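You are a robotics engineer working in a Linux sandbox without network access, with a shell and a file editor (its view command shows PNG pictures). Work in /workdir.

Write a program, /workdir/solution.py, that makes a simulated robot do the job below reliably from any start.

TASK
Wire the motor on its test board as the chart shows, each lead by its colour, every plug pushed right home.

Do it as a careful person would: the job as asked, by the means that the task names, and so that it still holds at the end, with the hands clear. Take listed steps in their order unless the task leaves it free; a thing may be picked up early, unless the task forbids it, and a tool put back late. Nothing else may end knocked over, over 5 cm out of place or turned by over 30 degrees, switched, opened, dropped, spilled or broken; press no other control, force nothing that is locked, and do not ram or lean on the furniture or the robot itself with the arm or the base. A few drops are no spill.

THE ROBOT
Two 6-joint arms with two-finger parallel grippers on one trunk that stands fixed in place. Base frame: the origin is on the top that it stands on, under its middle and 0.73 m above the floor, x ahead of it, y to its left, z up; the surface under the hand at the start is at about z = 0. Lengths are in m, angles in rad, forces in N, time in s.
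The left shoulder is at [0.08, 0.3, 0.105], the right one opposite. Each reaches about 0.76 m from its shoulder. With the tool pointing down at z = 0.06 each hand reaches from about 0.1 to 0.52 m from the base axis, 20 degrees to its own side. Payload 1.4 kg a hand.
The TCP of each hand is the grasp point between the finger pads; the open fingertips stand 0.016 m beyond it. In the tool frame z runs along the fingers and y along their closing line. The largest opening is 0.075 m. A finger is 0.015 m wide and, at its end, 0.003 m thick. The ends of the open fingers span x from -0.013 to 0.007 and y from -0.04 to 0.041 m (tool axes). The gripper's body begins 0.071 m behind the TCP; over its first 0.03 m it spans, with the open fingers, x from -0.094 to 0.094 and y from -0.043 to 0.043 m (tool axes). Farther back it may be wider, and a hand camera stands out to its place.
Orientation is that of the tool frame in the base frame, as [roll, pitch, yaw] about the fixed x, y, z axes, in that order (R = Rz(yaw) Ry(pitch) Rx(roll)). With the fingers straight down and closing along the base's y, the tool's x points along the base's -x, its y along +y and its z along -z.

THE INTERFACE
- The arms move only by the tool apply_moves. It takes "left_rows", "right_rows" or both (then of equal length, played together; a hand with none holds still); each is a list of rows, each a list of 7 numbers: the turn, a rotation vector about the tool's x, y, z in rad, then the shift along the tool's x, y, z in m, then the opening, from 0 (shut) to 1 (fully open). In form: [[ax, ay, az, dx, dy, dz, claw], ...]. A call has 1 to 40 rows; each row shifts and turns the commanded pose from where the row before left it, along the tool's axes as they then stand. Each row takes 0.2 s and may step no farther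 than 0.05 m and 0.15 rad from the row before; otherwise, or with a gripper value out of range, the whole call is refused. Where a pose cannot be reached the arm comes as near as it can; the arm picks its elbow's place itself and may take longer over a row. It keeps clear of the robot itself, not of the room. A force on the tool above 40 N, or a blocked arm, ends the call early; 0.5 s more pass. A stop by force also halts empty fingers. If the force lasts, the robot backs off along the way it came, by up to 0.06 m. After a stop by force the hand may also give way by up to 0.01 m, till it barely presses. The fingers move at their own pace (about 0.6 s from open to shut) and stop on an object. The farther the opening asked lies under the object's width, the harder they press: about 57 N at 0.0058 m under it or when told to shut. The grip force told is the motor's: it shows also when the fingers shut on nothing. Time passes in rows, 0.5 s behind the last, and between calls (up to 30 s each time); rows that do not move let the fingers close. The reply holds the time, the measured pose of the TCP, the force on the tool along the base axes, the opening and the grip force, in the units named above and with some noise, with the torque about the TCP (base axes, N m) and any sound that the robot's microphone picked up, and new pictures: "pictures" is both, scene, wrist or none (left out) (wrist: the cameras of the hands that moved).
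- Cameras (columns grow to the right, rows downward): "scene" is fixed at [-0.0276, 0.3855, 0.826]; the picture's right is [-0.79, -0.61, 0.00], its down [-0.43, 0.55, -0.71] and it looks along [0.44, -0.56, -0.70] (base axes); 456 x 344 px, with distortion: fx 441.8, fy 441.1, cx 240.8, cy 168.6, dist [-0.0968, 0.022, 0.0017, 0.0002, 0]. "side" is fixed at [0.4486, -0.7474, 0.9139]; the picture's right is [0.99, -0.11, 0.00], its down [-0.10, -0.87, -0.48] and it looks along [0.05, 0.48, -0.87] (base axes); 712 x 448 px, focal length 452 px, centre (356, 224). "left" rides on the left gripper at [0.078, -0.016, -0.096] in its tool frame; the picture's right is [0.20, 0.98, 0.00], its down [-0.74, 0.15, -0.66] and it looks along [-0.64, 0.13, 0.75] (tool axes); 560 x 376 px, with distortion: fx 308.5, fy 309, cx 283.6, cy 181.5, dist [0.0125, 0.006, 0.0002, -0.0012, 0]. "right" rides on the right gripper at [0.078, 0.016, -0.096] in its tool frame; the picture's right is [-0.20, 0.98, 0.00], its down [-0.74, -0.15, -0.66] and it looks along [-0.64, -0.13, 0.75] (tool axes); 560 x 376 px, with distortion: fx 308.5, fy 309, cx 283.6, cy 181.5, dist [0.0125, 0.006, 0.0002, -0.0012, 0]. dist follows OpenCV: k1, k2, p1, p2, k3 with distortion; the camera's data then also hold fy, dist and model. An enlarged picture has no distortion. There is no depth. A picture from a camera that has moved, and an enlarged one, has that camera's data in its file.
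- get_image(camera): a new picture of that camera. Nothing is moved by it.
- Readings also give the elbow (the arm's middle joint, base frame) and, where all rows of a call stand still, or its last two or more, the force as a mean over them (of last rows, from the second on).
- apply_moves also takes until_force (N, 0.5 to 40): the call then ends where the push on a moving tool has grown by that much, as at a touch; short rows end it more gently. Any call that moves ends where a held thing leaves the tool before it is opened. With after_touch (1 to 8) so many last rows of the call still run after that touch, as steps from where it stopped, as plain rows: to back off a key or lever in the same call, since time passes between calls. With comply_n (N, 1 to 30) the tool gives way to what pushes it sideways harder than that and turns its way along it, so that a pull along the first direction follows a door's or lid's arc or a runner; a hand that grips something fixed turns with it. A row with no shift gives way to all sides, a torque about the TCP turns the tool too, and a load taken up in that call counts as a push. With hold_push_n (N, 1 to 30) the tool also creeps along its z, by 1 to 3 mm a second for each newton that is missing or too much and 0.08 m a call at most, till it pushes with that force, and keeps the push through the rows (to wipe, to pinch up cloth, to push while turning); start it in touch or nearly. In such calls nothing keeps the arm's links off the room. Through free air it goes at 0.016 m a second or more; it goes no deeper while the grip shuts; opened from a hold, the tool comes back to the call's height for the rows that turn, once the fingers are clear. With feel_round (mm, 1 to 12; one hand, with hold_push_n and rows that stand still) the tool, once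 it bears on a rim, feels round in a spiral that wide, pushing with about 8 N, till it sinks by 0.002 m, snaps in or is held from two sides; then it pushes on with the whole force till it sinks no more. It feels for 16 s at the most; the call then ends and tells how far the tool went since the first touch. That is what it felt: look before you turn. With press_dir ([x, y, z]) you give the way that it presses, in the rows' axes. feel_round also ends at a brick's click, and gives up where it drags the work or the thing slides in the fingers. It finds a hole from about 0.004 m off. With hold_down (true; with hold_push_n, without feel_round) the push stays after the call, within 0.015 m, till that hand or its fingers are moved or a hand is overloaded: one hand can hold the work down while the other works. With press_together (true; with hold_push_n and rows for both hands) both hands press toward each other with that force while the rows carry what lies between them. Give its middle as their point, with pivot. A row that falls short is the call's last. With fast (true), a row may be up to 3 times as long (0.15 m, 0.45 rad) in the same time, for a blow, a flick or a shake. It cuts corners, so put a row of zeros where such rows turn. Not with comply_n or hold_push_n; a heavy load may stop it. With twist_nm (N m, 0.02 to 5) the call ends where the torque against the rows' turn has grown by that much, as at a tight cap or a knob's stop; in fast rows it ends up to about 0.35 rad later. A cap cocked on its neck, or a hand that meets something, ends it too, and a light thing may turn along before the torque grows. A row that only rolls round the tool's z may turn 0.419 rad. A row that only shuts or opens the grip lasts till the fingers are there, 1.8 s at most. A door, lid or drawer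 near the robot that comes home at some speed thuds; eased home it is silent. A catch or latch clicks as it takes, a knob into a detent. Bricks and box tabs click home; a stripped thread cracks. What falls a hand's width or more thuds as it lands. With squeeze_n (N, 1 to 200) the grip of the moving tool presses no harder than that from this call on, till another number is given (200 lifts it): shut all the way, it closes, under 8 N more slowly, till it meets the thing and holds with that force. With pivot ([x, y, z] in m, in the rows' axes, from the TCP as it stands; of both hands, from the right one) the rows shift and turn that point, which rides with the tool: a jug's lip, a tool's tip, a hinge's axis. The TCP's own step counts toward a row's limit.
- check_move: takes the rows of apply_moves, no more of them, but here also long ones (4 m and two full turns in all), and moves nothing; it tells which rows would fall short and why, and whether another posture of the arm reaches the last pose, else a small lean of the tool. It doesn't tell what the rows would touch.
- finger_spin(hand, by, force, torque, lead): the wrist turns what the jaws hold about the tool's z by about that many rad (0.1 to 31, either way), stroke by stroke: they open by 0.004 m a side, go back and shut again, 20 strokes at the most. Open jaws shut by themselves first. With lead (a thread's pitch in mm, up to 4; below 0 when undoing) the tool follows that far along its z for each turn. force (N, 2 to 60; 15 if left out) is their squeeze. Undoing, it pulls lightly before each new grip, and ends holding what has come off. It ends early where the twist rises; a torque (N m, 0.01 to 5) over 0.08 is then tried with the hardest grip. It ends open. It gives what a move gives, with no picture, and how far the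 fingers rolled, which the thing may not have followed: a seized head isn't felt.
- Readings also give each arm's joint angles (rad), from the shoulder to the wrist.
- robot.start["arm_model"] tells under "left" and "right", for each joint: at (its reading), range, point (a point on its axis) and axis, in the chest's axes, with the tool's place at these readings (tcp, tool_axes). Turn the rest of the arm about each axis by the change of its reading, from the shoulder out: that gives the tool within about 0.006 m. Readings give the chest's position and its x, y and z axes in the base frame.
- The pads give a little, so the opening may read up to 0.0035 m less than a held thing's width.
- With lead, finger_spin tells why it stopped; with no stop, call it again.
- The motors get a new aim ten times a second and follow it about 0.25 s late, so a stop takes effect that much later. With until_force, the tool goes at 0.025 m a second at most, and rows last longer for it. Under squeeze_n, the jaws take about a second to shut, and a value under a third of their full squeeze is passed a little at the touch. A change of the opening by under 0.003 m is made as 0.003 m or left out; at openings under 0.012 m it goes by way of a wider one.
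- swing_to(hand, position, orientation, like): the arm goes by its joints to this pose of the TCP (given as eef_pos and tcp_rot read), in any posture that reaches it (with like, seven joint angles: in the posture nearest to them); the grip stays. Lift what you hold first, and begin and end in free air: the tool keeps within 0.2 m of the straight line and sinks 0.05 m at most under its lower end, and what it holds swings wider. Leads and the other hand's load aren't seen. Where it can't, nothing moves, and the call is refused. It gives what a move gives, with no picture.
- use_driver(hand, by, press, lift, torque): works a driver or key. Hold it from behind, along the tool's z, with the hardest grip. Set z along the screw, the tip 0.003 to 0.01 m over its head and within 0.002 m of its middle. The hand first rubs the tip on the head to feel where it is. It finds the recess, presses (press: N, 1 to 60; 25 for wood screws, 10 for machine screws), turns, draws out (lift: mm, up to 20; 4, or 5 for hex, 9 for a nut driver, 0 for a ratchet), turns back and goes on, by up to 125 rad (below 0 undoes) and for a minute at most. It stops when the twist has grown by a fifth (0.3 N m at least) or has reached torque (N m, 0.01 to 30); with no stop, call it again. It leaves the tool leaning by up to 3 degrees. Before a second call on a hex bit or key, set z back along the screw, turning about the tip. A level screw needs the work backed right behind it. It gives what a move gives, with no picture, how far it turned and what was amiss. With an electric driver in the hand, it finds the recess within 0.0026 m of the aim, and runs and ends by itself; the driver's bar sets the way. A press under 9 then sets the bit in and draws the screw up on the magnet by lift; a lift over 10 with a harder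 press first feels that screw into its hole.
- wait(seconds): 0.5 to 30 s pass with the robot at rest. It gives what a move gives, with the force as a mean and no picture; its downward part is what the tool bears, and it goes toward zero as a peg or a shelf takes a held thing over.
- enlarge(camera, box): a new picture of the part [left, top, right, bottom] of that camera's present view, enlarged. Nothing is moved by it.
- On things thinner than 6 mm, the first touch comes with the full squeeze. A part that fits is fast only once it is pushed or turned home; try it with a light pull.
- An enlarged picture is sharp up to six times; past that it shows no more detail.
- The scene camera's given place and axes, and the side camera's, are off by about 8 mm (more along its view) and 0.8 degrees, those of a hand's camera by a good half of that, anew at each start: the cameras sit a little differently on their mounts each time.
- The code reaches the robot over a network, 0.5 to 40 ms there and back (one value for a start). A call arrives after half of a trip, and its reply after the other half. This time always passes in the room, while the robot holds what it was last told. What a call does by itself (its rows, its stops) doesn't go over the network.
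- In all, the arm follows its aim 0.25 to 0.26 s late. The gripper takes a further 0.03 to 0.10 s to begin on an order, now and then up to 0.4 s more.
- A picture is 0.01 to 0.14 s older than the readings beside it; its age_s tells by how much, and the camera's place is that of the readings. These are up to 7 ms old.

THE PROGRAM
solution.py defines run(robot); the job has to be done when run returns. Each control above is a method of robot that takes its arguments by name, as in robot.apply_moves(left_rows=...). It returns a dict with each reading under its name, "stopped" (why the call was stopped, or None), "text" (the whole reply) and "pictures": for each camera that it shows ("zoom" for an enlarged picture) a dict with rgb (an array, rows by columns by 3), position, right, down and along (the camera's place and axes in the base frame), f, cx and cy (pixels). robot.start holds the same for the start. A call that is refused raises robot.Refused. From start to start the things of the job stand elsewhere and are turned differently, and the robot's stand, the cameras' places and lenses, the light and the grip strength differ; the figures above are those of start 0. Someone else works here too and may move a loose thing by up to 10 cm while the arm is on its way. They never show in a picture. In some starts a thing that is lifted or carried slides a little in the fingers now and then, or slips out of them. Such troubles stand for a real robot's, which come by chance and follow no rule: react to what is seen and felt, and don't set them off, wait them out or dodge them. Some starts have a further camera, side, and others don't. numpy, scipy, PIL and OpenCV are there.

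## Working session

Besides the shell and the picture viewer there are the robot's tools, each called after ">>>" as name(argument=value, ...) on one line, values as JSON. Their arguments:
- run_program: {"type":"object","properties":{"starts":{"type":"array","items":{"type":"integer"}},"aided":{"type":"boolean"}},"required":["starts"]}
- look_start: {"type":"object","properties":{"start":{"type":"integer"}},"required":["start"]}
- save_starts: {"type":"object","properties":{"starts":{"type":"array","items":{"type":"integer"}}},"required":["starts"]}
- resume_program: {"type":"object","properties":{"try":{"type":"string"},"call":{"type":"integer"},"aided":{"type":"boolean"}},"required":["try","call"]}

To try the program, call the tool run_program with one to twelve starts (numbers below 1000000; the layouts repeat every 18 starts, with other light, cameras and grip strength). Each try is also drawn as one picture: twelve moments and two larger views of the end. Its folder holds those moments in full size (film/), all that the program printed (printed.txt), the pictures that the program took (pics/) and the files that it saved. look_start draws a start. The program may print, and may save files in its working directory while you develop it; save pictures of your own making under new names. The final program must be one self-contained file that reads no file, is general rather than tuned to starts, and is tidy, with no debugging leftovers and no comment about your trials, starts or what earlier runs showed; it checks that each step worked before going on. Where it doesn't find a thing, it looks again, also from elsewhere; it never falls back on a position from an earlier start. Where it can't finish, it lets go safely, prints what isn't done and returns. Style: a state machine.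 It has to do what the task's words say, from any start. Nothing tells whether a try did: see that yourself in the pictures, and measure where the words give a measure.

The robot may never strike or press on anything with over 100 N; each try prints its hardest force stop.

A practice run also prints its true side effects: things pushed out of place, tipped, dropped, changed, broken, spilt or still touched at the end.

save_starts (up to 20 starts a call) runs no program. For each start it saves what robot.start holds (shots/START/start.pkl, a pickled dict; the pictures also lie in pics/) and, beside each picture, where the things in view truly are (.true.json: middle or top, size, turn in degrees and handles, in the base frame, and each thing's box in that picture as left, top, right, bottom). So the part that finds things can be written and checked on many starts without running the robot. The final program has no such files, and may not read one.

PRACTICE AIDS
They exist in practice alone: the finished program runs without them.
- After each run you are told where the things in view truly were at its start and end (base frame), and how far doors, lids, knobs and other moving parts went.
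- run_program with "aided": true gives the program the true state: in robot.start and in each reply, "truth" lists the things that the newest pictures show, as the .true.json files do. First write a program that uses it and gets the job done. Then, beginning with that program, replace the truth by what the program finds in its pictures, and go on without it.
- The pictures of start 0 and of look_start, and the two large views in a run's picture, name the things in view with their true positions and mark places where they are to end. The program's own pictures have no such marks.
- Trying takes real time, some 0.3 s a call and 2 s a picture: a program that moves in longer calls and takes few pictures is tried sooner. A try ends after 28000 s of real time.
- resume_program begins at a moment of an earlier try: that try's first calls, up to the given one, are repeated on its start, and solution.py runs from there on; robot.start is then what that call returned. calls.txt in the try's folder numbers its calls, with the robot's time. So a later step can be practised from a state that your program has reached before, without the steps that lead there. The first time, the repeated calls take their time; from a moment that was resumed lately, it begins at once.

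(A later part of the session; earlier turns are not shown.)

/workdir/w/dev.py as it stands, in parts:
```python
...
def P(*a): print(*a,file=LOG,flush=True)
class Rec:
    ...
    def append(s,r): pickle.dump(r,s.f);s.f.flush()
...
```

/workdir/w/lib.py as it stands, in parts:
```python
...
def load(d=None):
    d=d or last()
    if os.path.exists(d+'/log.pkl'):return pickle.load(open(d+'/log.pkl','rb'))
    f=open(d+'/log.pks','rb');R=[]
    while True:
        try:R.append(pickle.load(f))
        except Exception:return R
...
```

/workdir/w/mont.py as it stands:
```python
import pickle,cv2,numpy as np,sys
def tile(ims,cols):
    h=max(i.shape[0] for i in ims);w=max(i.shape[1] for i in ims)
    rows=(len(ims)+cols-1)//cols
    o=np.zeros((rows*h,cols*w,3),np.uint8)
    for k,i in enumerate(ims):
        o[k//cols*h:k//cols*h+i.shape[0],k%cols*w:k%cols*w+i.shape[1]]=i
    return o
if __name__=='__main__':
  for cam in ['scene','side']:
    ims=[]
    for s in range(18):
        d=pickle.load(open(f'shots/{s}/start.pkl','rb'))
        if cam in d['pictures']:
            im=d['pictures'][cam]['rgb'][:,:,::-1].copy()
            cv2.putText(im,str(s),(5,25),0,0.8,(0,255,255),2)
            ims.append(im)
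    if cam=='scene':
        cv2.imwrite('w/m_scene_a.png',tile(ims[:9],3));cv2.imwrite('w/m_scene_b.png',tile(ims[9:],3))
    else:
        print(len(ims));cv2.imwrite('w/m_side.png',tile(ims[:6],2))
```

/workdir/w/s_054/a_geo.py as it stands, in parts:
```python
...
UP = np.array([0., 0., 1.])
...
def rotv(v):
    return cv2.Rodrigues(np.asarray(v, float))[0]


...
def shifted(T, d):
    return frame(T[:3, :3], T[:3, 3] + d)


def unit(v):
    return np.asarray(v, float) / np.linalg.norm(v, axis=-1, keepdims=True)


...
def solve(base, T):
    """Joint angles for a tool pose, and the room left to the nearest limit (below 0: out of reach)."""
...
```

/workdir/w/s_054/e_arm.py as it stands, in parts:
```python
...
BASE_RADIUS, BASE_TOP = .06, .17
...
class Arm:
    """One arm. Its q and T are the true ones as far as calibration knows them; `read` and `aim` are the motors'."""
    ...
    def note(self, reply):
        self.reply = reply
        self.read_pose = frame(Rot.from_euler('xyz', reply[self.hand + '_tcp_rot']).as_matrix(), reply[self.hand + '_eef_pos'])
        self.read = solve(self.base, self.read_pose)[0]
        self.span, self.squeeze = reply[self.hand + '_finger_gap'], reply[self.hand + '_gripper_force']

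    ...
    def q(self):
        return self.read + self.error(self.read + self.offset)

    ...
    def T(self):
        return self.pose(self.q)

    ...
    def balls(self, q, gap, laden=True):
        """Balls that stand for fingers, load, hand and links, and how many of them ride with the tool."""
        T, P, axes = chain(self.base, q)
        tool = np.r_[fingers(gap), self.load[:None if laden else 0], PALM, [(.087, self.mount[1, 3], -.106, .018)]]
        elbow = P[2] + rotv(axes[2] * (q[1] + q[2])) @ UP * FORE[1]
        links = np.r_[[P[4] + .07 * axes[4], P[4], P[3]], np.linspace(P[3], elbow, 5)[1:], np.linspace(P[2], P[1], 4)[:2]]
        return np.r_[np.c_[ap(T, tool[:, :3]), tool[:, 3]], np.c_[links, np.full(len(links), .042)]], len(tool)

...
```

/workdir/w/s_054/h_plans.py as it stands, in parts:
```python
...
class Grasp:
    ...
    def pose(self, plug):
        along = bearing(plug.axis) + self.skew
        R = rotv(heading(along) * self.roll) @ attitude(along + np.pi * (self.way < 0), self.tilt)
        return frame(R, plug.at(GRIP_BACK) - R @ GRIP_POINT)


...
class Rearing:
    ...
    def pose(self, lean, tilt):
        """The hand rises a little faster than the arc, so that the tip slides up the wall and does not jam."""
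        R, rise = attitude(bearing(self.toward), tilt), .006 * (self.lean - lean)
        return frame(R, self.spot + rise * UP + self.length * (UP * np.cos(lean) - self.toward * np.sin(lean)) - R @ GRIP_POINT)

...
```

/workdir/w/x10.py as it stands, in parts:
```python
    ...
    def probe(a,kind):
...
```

View /workdir/w/a.png

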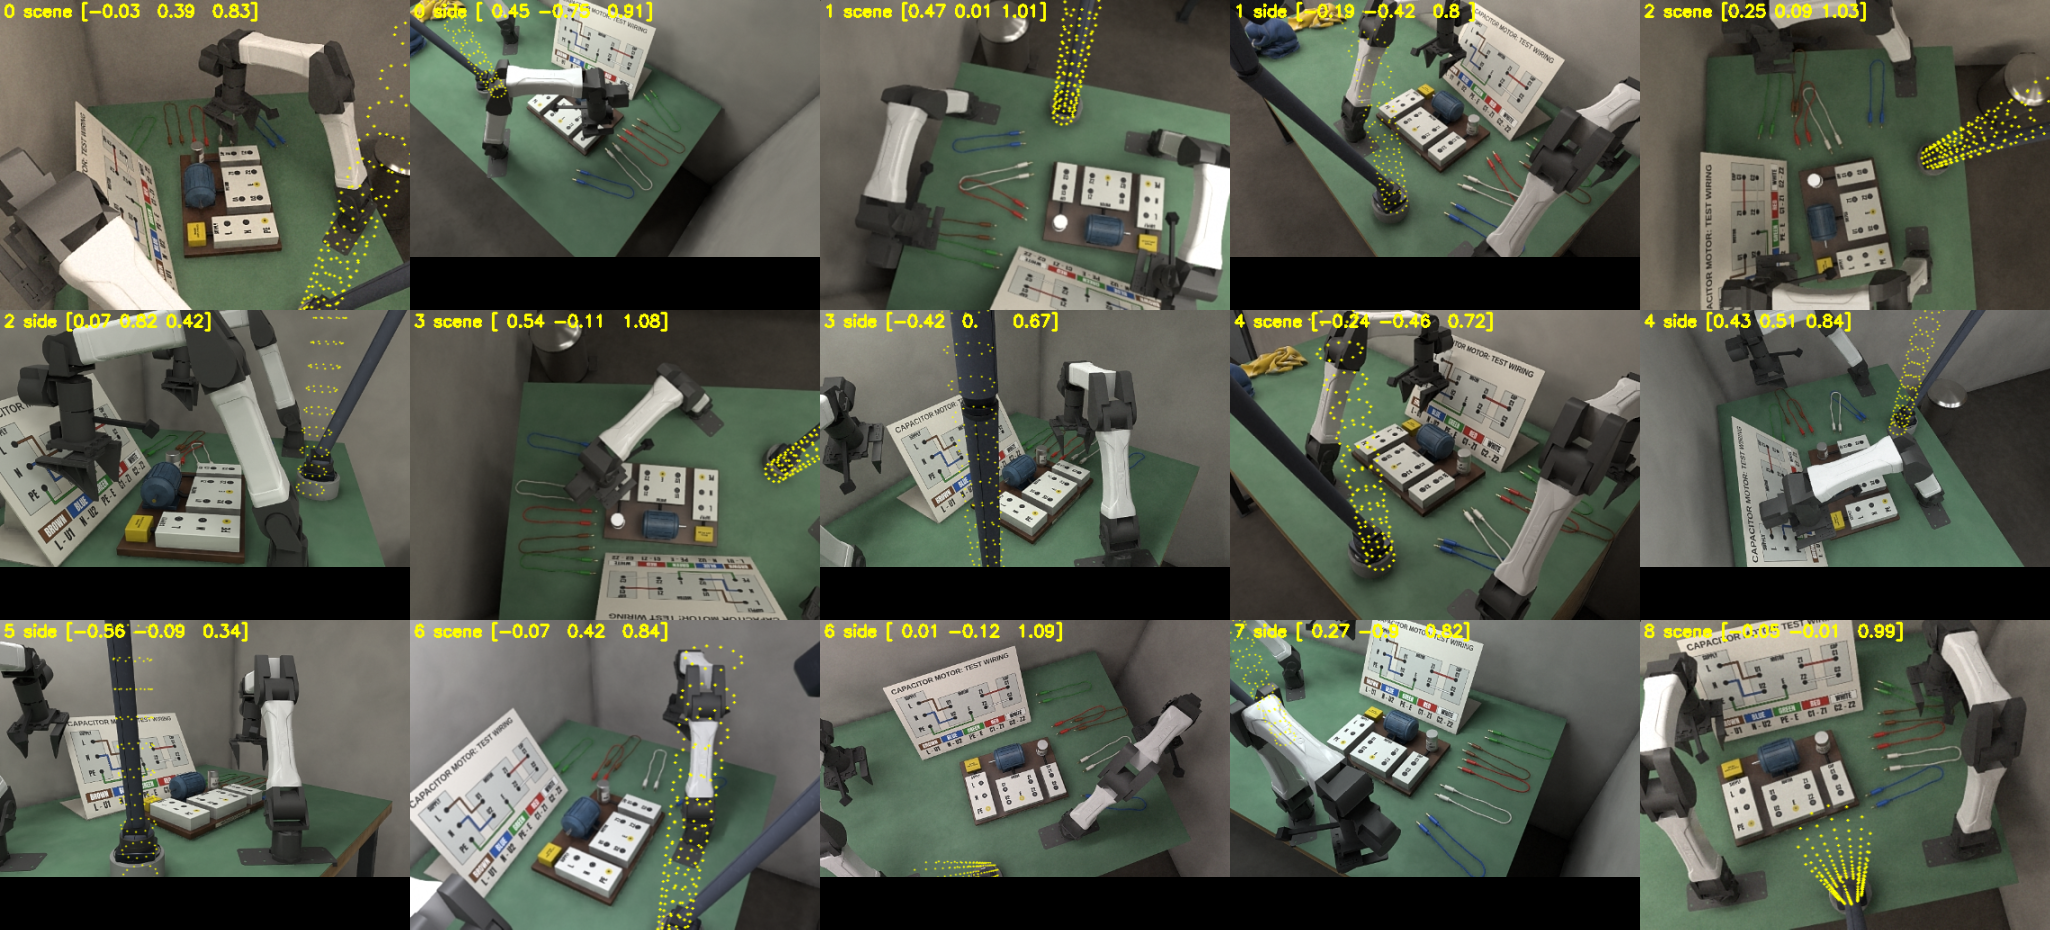

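```bash
cd /workdir/w; cat > t74.py <<'E'
exec(open('/workdir/w/lib.py').read())
import re
class Rb:
    start=pickle.load(open('/workdir/shots/1/start.pkl','rb'))
arms={h:Arm(Rb,h) for h in('left','right')}
def desc(L,q):
    b,c=L.balls(q,.03);P=b[:,:3]-L.base
    own=np.hypot(np.maximum(np.hypot(P[:,0],P[:,1])-BASE_RADIUS,0),np.maximum(P[:,2]-BASE_TOP,0))-b[:,3]
    i=own[:c].argmin();pole=np.hypot(b[:,0]-.02,b[:,1])-b[:,3];ob=np.hypot(b[:,0]-.06,b[:,1]+L.base[1])-b[:,3]
    return f'q {q.round(2)} own {own[i]:.3f} #{i} {(P[i]@rotv(UP*q[0])).round(3)} pole {pole.min():.3f} #{pole.argmin()} z{b[pole.argmin(),2]:.2f} oth {ob.min():.3f} tcp {L.pose(q)[:3,3].round(2)}'
for r in pickle.load(open('p2.pkl','rb')):
    if r[0] and r[4]>.012 and r[2]>.036:print(r[1],desc(arms['left'],r[6]))
for d in sorted(glob.glob('/workdir/runs/05[34]*')):
    C,A=pickle.load(open(d+'/calls.pkl','rb'));A={a[0]:a for a in A};C={c[0]:c for c in C};hand='left'
    for l in open(d+'/log.txt'):
        if l.startswith('  why'):hand=l.split()[1];w=l
        if l.startswith('  ASTRAY'):
            n=int(l.split()[1]);a=arms[hand];a.note(C[n][4]);print(d[-7:],n,desc(a,a.read),re.search(r'short by [\d.]+',w)[0])
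E
python3 t74.py | cut -c1-200
```

```text
0.078 q [-1.53 -0.46  0.96  1.13 -0.06 -0.76] own 0.017 #8 [ 0.091 -0.01   0.09 ] pole 0.057 #27 z0.20 oth 0.345 tcp [0.02 0.2  0.04]
0.036 q [-1.19 -0.12  0.97  0.94 -0.34 -0.67] own 0.042 #8 [ 0.111 -0.038  0.054] pole 0.106 #27 z0.14 oth 0.339 tcp [0.03 0.16 0.01]
0.007 q [-1.46 -0.68  1.08  1.05  0.52 -1.49] own 0.015 #21 [0.094 0.011 0.109] pole 0.092 #27 z0.20 oth 0.379 tcp [0.12 0.18 0.03]
0.015 q [-0.9  -0.64  1.08  1.05  0.08 -1.37] own 0.013 #21 [ 0.09  -0.022  0.11 ] pole 0.118 #26 z0.12 oth 0.418 tcp [0.11 0.19 0.02]
0.024 q [-1.36  0.84 -0.46  1.09 -0.67  1.13] own 0.340 #26 [0.415 0.05  0.049] pole 0.059 #32 z0.31 oth 0.067 tcp [ 0.09 -0.18  0.02]
0.017 q [-1.42  0.7  -0.35  1.04 -0.47  1.35] own 0.357 #20 [ 0.437 -0.011  0.118] pole 0.045 #32 z0.34 oth 0.071 tcp [ 0.09 -0.17  0.04]
0.005 q [-1.44 -0.22  1.    1.03  0.35  0.93] own 0.031 #9 [0.093 0.05  0.069] pole 0.059 #27 z0.14 oth 0.332 tcp [0.16 0.21 0.03]
0.023 q [-1.09  0.01  0.72  1.37 -0.16 -0.28] own 0.016 #0 [ 0.076 -0.024  0.059] pole 0.131 #29 z0.25 oth 0.340 tcp [0.07 0.2  0.07]
0.024 q [-1.28  0.89 -0.49  1.07 -0.41 -1.33] own 0.379 #21 [ 0.456 -0.056  0.095] pole 0.086 #33 z0.33 oth 0.088 tcp [ 0.1  -0.2   0.02]
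0.061 q [-1.62 -0.42  0.95  1.05  0.01 -0.91] own 0.032 #21 [ 0.112 -0.01   0.122] pole 0.041 #27 z0.20 oth 0.336 tcp [0.02 0.18 0.03]
0.076 q [-1.16 -0.32  1.03  1.07 -0.25 -1.18] own 0.024 #8 [ 0.085 -0.05   0.073] pole 0.120 #27 z0.16 oth 0.369 tcp [0.03 0.18 0.03]
0.07 q [ 1.55 -0.26  0.85  1.28  0.09  0.91] own 0.019 #9 [0.091 0.021 0.107] pole 0.212 #34 z0.36 oth 0.509 tcp [0.01 0.4  0.06]
0.087 q [-1.36  0.98 -0.57  1.2  -0.53 -1.51] own 0.380 #19 [ 0.459 -0.038  0.071] pole 0.062 #33 z0.31 oth 0.069 tcp [ 0.04 -0.19  0.02]
0.013 q [-1.43  0.95 -0.75  1.28  0.13 -1.39] own 0.391 #21 [ 0.47  -0.018  0.11 ] pole 0.041 #32 z0.30 oth 0.047 tcp [ 0.11 -0.2   0.02]
0.006 q [-1.43  0.82 -0.44  1.3  -0.07 -1.75] own 0.336 #14 [0.411 0.018 0.072] pole 0.041 #32 z0.32 oth 0.069 tcp [ 0.07 -0.15  0.01]
0.062 q [1.84 0.04 0.68 1.34 0.01 0.57] own 0.031 #1 [0.094 0.013 0.053] pole 0.286 #35 z0.28 oth 0.584 tcp [0.01 0.4  0.06]
0.019 q [-1.39  0.81 -0.57  1.25 -0.7   1.58] own 0.372 #20 [ 0.451 -0.024  0.129] pole 0.052 #32 z0.33 oth 0.076 tcp [ 0.08 -0.19  0.06]
0.006 q [-1.34  0.7  -0.2   0.9  -0.22 -1.94] own 0.345 #17 [0.425 0.002 0.082] pole 0.067 #32 z0.33 oth 0.053 tcp [ 0.1  -0.19  0.02]
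0.008 q [-1.48 -0.48  1.05  1.15  0.66 -1.8 ] own 0.017 #21 [0.096 0.017 0.102] pole 0.079 #27 z0.17 oth 0.365 tcp [0.14 0.2  0.03]
0.016 q [-0.47 -0.33  0.74  1.36 -0.11  0.11] own 0.019 #26 [ 0.027 -0.009  0.207] pole 0.233 #9 z0.14 oth 0.487 tcp [0.14 0.25 0.08]
0.027 q [-1.31 -0.46  0.86  1.36  0.21 -1.78] own 0.021 #19 [0.1   0.012 0.158] pole 0.095 #27 z0.22 oth 0.362 tcp [0.08 0.19 0.06]
0.014 q [-0.9  -0.5   1.14  0.28 -0.15  0.02] own 0.025 #26 [ 0.1   -0.023  0.054] pole 0.157 #9 z0.07 oth 0.378 tcp [0.19 0.1  0.02]
0.009 q [-1.38 -0.62  1.11  0.98  0.22  1.2 ] own 0.019 #20 [0.09  0.039 0.109] pole 0.096 #27 z0.19 oth 0.375 tcp [0.16 0.2  0.03]
0.006 q [-0.89 -0.17  0.73  1.39  0.08  0.18] own 0.014 #1 [0.078 0.005 0.069] pole 0.177 #16 z0.13 oth 0.392 tcp [0.13 0.25 0.08]
0.072 q [-1.45  0.06  0.75  1.29 -0.16 -0.34] own 0.019 #0 [ 0.078 -0.027  0.041] pole 0.036 #27 z0.13 oth 0.291 tcp [0.03 0.2  0.05]
0.022 q [-0.84 -0.31  1.02  1.14 -0.48 -1.  ] own 0.022 #21 [ 0.088 -0.05   0.122] pole 0.126 #26 z0.19 oth 0.422 tcp [0.03 0.16 0.05]
0.022 q [-1.44  0.61  0.    0.25 -0.14  0.19] own 0.316 #26 [0.394 0.    0.042] pole 0.039 #31 z0.30 oth 0.049 tcp [ 0.12 -0.23  0.02]
0.016 q [-0.47 -0.2   0.94  1.19 -0.14 -0.96] own 0.012 #8 [ 0.082 -0.029  0.083] pole 0.144 #26 z0.15 oth 0.431 tcp [0.11 0.21 0.03]
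0.02 q [-1.16  0.09  0.85  1.05 -0.36 -0.57] own 0.048 #8 [ 0.118 -0.036  0.055] pole 0.109 #18 z0.07 oth 0.327 tcp [0.03 0.17 0.02]
start47 548 q [-0.57 -0.67  0.94  1.1   0.6  -1.08] own 0.024 #21 [0.1   0.029 0.151] pole 0.190 #26 z0.11 oth 0.473 tcp [0.21 0.28 0.07] short by 0.003
start71 396 q [-1.14 -0.61  0.88  1.23  0.62 -1.28] own 0.021 #21 [0.098 0.025 0.159] pole 0.130 #27 z0.24 oth 0.388 tcp [0.17 0.21 0.08] short by 0.013
start71 400 q [-1.15 -0.61  0.88  1.23  0.63 -1.29] own 0.022 #21 [0.099 0.025 0.159] pole 0.129 #27 z0.24 oth 0.387 tcp [0.17 0.21 0.08] short by 0.01
start71 404 q [-1.15 -0.61  0.88  1.23  0.63 -1.29] own 0.021 #21 [0.098 0.025 0.158] pole 0.129 #27 z0.24 oth 0.387 tcp [0.17 0.21 0.08] short by 0.004
start71 452 q [-0.23 -0.6   0.9   1.2  -0.59  1.29] own 0.023 #20 [ 0.1   -0.022  0.152] pole 0.213 #15 z0.17 oth 0.480 tcp [0.17 0.21 0.07] short by 0.004
start71 456 q [-0.22 -0.59  0.9   1.19 -0.59  1.29] own 0.024 #20 [ 0.101 -0.023  0.151] pole 0.214 #15 z0.16 oth 0.480 tcp [0.17 0.21 0.07] short by 0.008
start82 1057 q [-2.   -0.55  1.04  0.96  0.17  1.9 ] own 0.032 #16 [ 0.111 -0.007  0.109] pole 0.080 #27 z0.20 oth 0.377 tcp [0.05 0.12 0.04] short by 0.004
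start82 1545 q [-1.4   0.9  -0.65  1.19 -0.05  0.58] own 0.306 #26 [0.38  0.054 0.114] pole 0.049 #32 z0.31 oth 0.065 tcp [ 0.16 -0.17  0.02] short by 0.003
start82 2018 q [-2.13 -0.58  1.08  0.81  0.24  1.82] own 0.045 #23 [ 0.137 -0.001  0.192] pole 0.078 #0 z0.04 oth 0.373 tcp [0.03 0.1  0.04] short by 0.006
start82 2047 q [-2.21  0.05  0.03  1.34  0.01 -0.02] own 0.125 #26 [ 0.173 -0.019  0.257] pole 0.103 #21 z0.25 oth 0.336 tcp [-0.1   0.08  0.17] short by 0.016
start82 2051 q [-2.22 -0.05  0.03  1.37  0.02 -0.03] own 0.122 #26 [ 0.153 -0.02   0.273] pole 0.105 #8 z0.24 oth 0.348 tcp [-0.1   0.09  0.19] short by 0.023Traceback (most recent call last):
  File "/workdir/w/t74.py", line 18, in <module>
    n=int(l.split()[1]);a=arms[hand];a.note(C[n][4]);print(d[-7:],n,desc(a,a.read),re.search(r'short by [\d.]+',w)[0])
                          ~~~~^^^^^^
KeyError: 'every'
```

```bash
cd /workdir/w; sed -i "s/if l.startswith('  why'):hand=l.split()\[1\];w=l/if l.startswith('  why') and 'every' not in l:hand=l.split()[1];w=l/" t74.py; python3 t74.py | tail -n +42 | cut -c1-200
```

```text
start82 2160 q [-2.13 -0.19  0.07  1.41  0.   -0.02] own 0.114 #26 [ 0.117 -0.019  0.288] pole 0.080 #17 z0.32 oth 0.343 tcp [-0.06  0.11  0.21] short by 0.021
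start82 2164 q [-2.13 -0.19  0.07  1.41  0.   -0.02] own 0.114 #26 [ 0.117 -0.019  0.288] pole 0.079 #17 z0.32 oth 0.342 tcp [-0.06  0.11  0.21] short by 0.017
start82 2382 q [-1.68 -0.48  1.03  0.93  0.16  1.85] own 0.039 #16 [ 0.118 -0.01   0.104] pole 0.047 #27 z0.19 oth 0.346 tcp [0.11 0.12 0.03] short by 0.004
start82 2398 q [-2.24 -0.48  1.04  1.09  0.51  1.31] own 0.028 #18 [0.103 0.032 0.116] pole 0.116 #8 z0.10 oth 0.414 tcp [0.08 0.14 0.06] short by 0.011
start82 2405 q [-2.23 -0.48  1.04  1.08  0.51  1.31] own 0.029 #18 [0.104 0.032 0.116] pole 0.114 #8 z0.10 oth 0.412 tcp [0.08 0.14 0.06] short by 0.019
start82 2409 q [-2.23 -0.48  1.05  1.06  0.51  1.33] own 0.028 #18 [0.103 0.032 0.113] pole 0.115 #8 z0.10 oth 0.413 tcp [0.08 0.14 0.06] short by 0.015
start82 2413 q [-2.23 -0.48  1.05  1.06  0.51  1.33] own 0.028 #18 [0.103 0.032 0.113] pole 0.115 #8 z0.10 oth 0.413 tcp [0.08 0.14 0.06] short by 0.034
start82 2417 q [-2.23 -0.48  1.05  1.06  0.51  1.34] own 0.028 #18 [0.103 0.033 0.113] pole 0.114 #8 z0.10 oth 0.412 tcp [0.08 0.14 0.06] short by 0.034
start82 2421 q [-2.23 -0.48  1.05  1.06  0.51  1.34] own 0.028 #18 [0.103 0.033 0.113] pole 0.114 #8 z0.10 oth 0.412 tcp [0.08 0.14 0.06] short by 0.034
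start82 2425 q [-2.23 -0.48  1.05  1.06  0.51  1.34] own 0.029 #18 [0.104 0.033 0.113] pole 0.114 #8 z0.10 oth 0.412 tcp [0.08 0.14 0.06] short by 0.034
start82 2429 q [-2.23 -0.48  1.05  1.06  0.51  1.35] own 0.029 #18 [0.104 0.033 0.113] pole 0.113 #8 z0.10 oth 0.411 tcp [0.08 0.14 0.06] short by 0.033
start82 2433 q [-2.23 -0.48  1.05  1.06  0.51  1.35] own 0.029 #18 [0.104 0.033 0.113] pole 0.113 #8 z0.10 oth 0.411 tcp [0.08 0.14 0.06] short by 0.034
start82 2437 q [-2.23 -0.48  1.05  1.05  0.51  1.36] own 0.029 #18 [0.104 0.033 0.113] pole 0.113 #8 z0.10 oth 0.411 tcp [0.08 0.14 0.06] short by 0.008
tart100 1245 q [-1.39  0.9  -0.66  1.12 -0.11  0.64] own 0.322 #26 [0.396 0.058 0.106] pole 0.051 #32 z0.31 oth 0.067 tcp [ 0.15 -0.19  0.02] short by 0.005
tart107 508 q [-1.24 -0.44  0.96  1.08 -0.07 -1.92] own 0.032 #17 [0.111 0.015 0.122] pole 0.048 #26 z0.15 oth 0.351 tcp [0.06 0.13 0.04] short by 0.007
tart107 518 q [-1.26 -0.44  1.    1.04 -0.07 -1.93] own 0.030 #17 [0.109 0.015 0.113] pole 0.050 #26 z0.14 oth 0.353 tcp [0.06 0.13 0.03] short by 0.007
tart107 537 q [-1.24 -0.44  0.96  1.09 -0.07 -1.92] own 0.032 #17 [0.111 0.015 0.122] pole 0.048 #26 z0.15 oth 0.351 tcp [0.06 0.13 0.04] short by 0.007
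tart107 543 q [-1.25 -0.42  0.99  1.04 -0.07 -1.93] own 0.032 #17 [0.111 0.015 0.113] pole 0.047 #26 z0.14 oth 0.350 tcp [0.06 0.13 0.03] short by 0.006
tart107 634 q [-1.02 -0.68  0.92  1.12  0.51 -0.96] own 0.021 #25 [ 0.083 -0.047  0.138] pole 0.153 #27 z0.25 oth 0.406 tcp [0.17 0.21 0.07] short by 0.005
tart107 638 q [-1.02 -0.68  0.91  1.12  0.51 -0.96] own 0.021 #25 [ 0.083 -0.047  0.138] pole 0.153 #27 z0.25 oth 0.406 tcp [0.17 0.21 0.08] short by 0.004
tart107 642 q [-1.02 -0.68  0.91  1.12  0.51 -0.96] own 0.022 #25 [ 0.083 -0.047  0.138] pole 0.154 #27 z0.25 oth 0.407 tcp [0.17 0.21 0.07] short by 0.012
tart107 646 q [-1.03 -0.67  0.91  1.13  0.51 -0.97] own 0.022 #25 [ 0.084 -0.047  0.138] pole 0.153 #27 z0.25 oth 0.405 tcp [0.17 0.21 0.08] short by 0.007
tart107 1709 q [-1.06 -0.66  0.92  1.15  0.47 -0.98] own 0.019 #21 [0.096 0.023 0.154] pole 0.147 #27 z0.25 oth 0.401 tcp [0.16 0.21 0.07] short by 0.009
tart107 1713 q [-1.05 -0.65  0.92  1.15  0.47 -0.98] own 0.019 #21 [0.096 0.023 0.154] pole 0.148 #27 z0.25 oth 0.401 tcp [0.16 0.21 0.07] short by 0.008
tart107 1717 q [-1.06 -0.65  0.92  1.15  0.47 -0.98] own 0.019 #21 [0.097 0.023 0.154] pole 0.147 #27 z0.25 oth 0.400 tcp [0.16 0.21 0.07] short by 0.012
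tart107 1721 q [-1.06 -0.65  0.92  1.15  0.48 -0.99] own 0.019 #21 [0.096 0.023 0.154] pole 0.146 #27 z0.25 oth 0.400 tcp [0.16 0.21 0.07] short by 0.01
tart107 1976 q [-2.02 -0.21  0.04  1.49  0.04 -0.  ] own 0.119 #26 [ 0.103 -0.015  0.3  ] pole 0.051 #17 z0.32 oth 0.325 tcp [-0.03  0.11  0.22] short by 0.017
tart107 1980 q [-2.02 -0.2   0.02  1.52  0.04 -0.  ] own 0.123 #26 [ 0.101 -0.015  0.305] pole 0.052 #17 z0.33 oth 0.325 tcp [-0.03  0.11  0.22] short by 0.009
tart107 2169 q [-1.34 -0.55  0.84  1.49  0.36  1.05] own 0.003 #18 [0.082 0.015 0.173] pole 0.101 #27 z0.23 oth 0.378 tcp [0.17 0.26 0.11] short by 0.006
tart107 2175 q [-1.34 -0.54  0.84  1.49  0.36  1.05] own 0.004 #18 [0.082 0.015 0.172] pole 0.101 #27 z0.23 oth 0.377 tcp [0.17 0.26 0.11] short by 0.029
tart107 2181 q [-1.25 -0.55  0.93  1.38  0.34  1.18] own 0.002 #18 [0.08  0.016 0.15 ] pole 0.116 #27 z0.21 oth 0.385 tcp [0.17 0.26 0.08] short by 0.004
start40 1302 q [-1.43  0.69 -0.29  0.89 -0.17  0.44] own 0.279 #26 [0.355 0.031 0.097] pole 0.043 #32 z0.34 oth 0.067 tcp [ 0.12 -0.16  0.02] short by 0.008
start42 938 q [-1.4  -0.4   0.78  1.29  0.05  0.57] own 0.025 #25 [0.067 0.059 0.196] pole 0.178 #34 z0.35 oth 0.476 tcp [ 0.11 -0.4   0.08] short by 0.011
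start42 944 q [-1.4  -0.4   0.78  1.29  0.05  0.57] own 0.025 #25 [0.068 0.059 0.195] pole 0.179 #34 z0.35 oth 0.477 tcp [ 0.11 -0.4   0.08] short by 0.023
start42 948 q [-1.4  -0.4   0.79  1.28  0.05  0.57] own 0.024 #25 [0.068 0.059 0.193] pole 0.179 #34 z0.35 oth 0.477 tcp [ 0.11 -0.4   0.08] short by 0.02
start42 952 q [-1.4  -0.39  0.79  1.28  0.05  0.57] own 0.024 #25 [0.068 0.059 0.193] pole 0.179 #34 z0.35 oth 0.478 tcp [ 0.11 -0.4   0.08] short by 0.023
start42 956 q [-1.39 -0.39  0.79  1.28  0.05  0.57] own 0.024 #25 [0.068 0.059 0.192] pole 0.180 #34 z0.35 oth 0.479 tcp [ 0.11 -0.4   0.08] short by 0.023
start42 960 q [-1.39 -0.39  0.79  1.28  0.05  0.57] own 0.024 #25 [0.068 0.059 0.192] pole 0.179 #34 z0.35 oth 0.478 tcp [ 0.11 -0.4   0.08] short by 0.021
start42 964 q [-1.39 -0.39  0.79  1.28  0.05  0.57] own 0.024 #25 [0.068 0.059 0.192] pole 0.180 #34 z0.35 oth 0.479 tcp [ 0.11 -0.4   0.08] short by 0.023
start42 968 q [-1.39 -0.39  0.79  1.27  0.05  0.57] own 0.023 #25 [0.069 0.059 0.192] pole 0.180 #34 z0.35 oth 0.478 tcp [ 0.11 -0.4   0.08] short by 0.021
start42 972 q [-1.39 -0.39  0.79  1.27  0.05  0.57] own 0.023 #25 [0.069 0.059 0.191] pole 0.180 #34 z0.35 oth 0.478 tcp [ 0.11 -0.4   0.08] short by 0.021
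start42 976 q [-1.4  -0.38  0.8   1.25  0.05  0.57] own 0.022 #25 [0.07  0.059 0.187] pole 0.182 #34 z0.35 oth 0.481 tcp [ 0.11 -0.4   0.07] short by 0.005
```

```bash
cd /workdir/w; cat > t75.py <<'E'
exec(open('/workdir/w/lib.py').read())
import re
class Rb:
    start=pickle.load(open('/workdir/shots/1/start.pkl','rb'))
L=Arm(Rb,'left');D=pickle.load(open('../runs/055_start1/probe.pkl','rb'))
pos,neg,bd=[],[],[]
for q,pre,room,t in D:
    if 'row 1' in t or ('fall short' in t and 'body' not in t):continue
    if 'body' in t:
        d=float(re.search(r'short by ([\d.]+) m',t)[1]);T=L.pose(q);u=unit(L.pose(pre)[:3,3]-T[:3,3])
        bd.append((solve(L.base,shifted(T,d*u))[0],q,d))
    else:neg.append(q)
pickle.dump((bd,neg),open('p3.pkl','wb'))
rows=[]
for q,q0,d in bd:
    b,c=L.balls(q,.03);P=b[:,:3]-L.base
    own=np.hypot(np.maximum(np.hypot(P[:,0],P[:,1])-BASE_RADIUS,0),np.maximum(P[:,2]-BASE_TOP,0))-b[:,3];i=own[:c].argmin()
    if own[i]>.15:continue
    pole=np.hypot(b[:,0]-.02,b[:,1])-b[:,3]
    rows.append((i,own[i],*(P[i]@rotv(UP*q[0])),*P[i][:2],q[1],q[5],d,pole.min()))
rows=np.array(sorted(rows));np.set_printoptions(precision=3,linewidth=200,threshold=99999)
for i in np.unique(rows[:,0]):
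    r=rows[rows[:,0]==i];print(int(i),len(r),'own',np.percentile(r[:,1],[10,50,90]),'z',np.percentile(r[:,4],[10,50,90]),'y',np.percentile(np.abs(r[:,3]),[10,50,90]))
print(rows[rows[:,1]>.03])
E
python3 t75.py
```

```text
0 10 own [0.009 0.017 0.031] z [0.062 0.071 0.096] y [0.004 0.012 0.027]
1 12 own [0.004 0.01  0.018] z [0.052 0.074 0.082] y [0.005 0.011 0.02 ]
4 7 own [0.009 0.014 0.037] z [0.045 0.094 0.113] y [0.003 0.031 0.041]
5 1 own [0.001 0.001 0.001] z [0.087 0.087 0.087] y [0.029 0.029 0.029]
8 18 own [0.002 0.02  0.131] z [0.079 0.101 0.131] y [0.007 0.02  0.04 ]
9 12 own [0.003 0.01  0.032] z [0.067 0.1   0.107] y [0.007 0.027 0.046]
17 2 own [0.104 0.108 0.112] z [0.113 0.134 0.154] y [0.009 0.02  0.031]
18 5 own [0.003 0.008 0.02 ] z [0.125 0.139 0.151] y [0.005 0.012 0.031]
19 8 own [0.001 0.007 0.015] z [0.12  0.127 0.155] y [0.004 0.014 0.021]
20 13 own [-0.002  0.006  0.026] z [0.113 0.132 0.157] y [0.009 0.023 0.04 ]
21 20 own [0.    0.009 0.02 ] z [0.111 0.14  0.164] y [0.002 0.011 0.026]
25 8 own [-0.003  0.004  0.023] z [0.117 0.144 0.173] y [0.049 0.055 0.061]
26 60 own [-0.006  0.002  0.018] z [0.087 0.141 0.197] y [0.007 0.025 0.056]
[[ 0.     0.031  0.094  0.012  0.068  0.049 -0.081  0.075 -0.089  0.072  0.115]
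 [ 0.     0.035  0.099  0.004  0.013  0.019 -0.097  0.343 -0.191  0.015  0.045]
 [ 4.     0.049  0.111 -0.045  0.042  0.012 -0.119  0.107 -0.498  0.02   0.118]
 [ 8.     0.037  0.109  0.024  0.082  0.025 -0.109 -0.287 -1.723  0.009  0.041]
 [ 8.     0.039  0.111 -0.025  0.102  0.058 -0.098 -0.175 -0.827  0.076  0.131]
 [ 8.     0.128  0.199 -0.042  0.094 -0.004 -0.203  0.037 -0.932  0.011  0.031]
 [ 8.     0.137  0.208 -0.036  0.13   0.015 -0.211 -0.039 -1.414  0.026  0.028]
 [ 8.     0.138  0.213 -0.017  0.064  0.014 -0.213  0.043 -1.259  0.003  0.035]
 [ 9.     0.034  0.095  0.052  0.071  0.067 -0.086 -0.223  0.957  0.005  0.064]
 [ 9.     0.036  0.101  0.046  0.065  0.041 -0.103 -0.286  1.131  0.017  0.037]
 [17.     0.103  0.18   0.034  0.159  0.071 -0.168 -0.147 -1.717  0.033  0.026]
 [17.     0.113  0.193  0.006  0.108  0.067 -0.181 -0.106 -1.548  0.039  0.022]
 [20.     0.048  0.116  0.054  0.113  0.072 -0.106 -0.116  1.103  0.035  0.06 ]
 [21.     0.034  0.1   -0.055  0.13   0.08   0.081 -0.347 -1.112  0.045  0.192]
 [25.     0.042  0.096 -0.065  0.152 -0.006 -0.116 -0.081 -0.507  0.036  0.127]
 [26.     0.03   0.079 -0.074  0.178  0.087  0.064  0.001 -0.356  0.043  0.281]
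 [26.     0.031  0.107 -0.019  0.059  0.057 -0.093 -0.465  0.062  0.014  0.167]]
```

```bash
cd /workdir; wc -l s/*; ls w | head -100; ls runs | tail -5
```

```text
   113 s/a_geo.py
    75 s/b_view.py
   144 s/c_board.py
    55 s/d_room.py
   324 s/e_arm.py
   102 s/f_calib.py
   240 s/g_plugs.py
   185 s/h_plans.py
   845 s/i_job.py
  2083 total
a.png
b.png
b2.py
ba.py
base.py
c.py
c1.py
c2.py
cal0.pkl
cal1.pkl
dev.py
e.py
e1.py
e2.py
e3.py
e4.py
ed.py
ed2.py
ex.py
ex2.py
f.py
g.py
g2.py
g_old.py
guard.pkl
h_old.py
heldPE.pkl
i_old.py
k1.py
k2.py
k3.py
k4.py
kin.py
l.sh
last.sh
lay.py
layouts.pkl
lib.py
m_scene_a.png
m_scene_b.png
m_side.png
mk.sh
mk2.sh
model.py
mont.py
o.py
o0.pkl
o1.pkl
o1.txt
o2.txt
odd.py
p2.pkl
p3.pkl
probe.py
probe2.py
res.pkl
s_039
s_040
s_042
s_043
s_044
s_049
s_053
s_054
s_ctx5
sol_039.py
sol_042.py
sol_043.py
sol_054.py
t.py
t1.py
t10.py
t11.py
t12.py
t13.py
t14.py
t15.py
t16.py
t17.py
t18.py
t19.py
t2.py
t20.py
t21.py
t22.py
t23.py
t24.py
t25.py
t26.py
t27.py
t28.py
t29.py
t3.py
t30.py
t31.py
t32.py
t33.py
t34.py
t35.py
t36.py
054_start42
054_start44
054_start83
055_start1
055_start2
```

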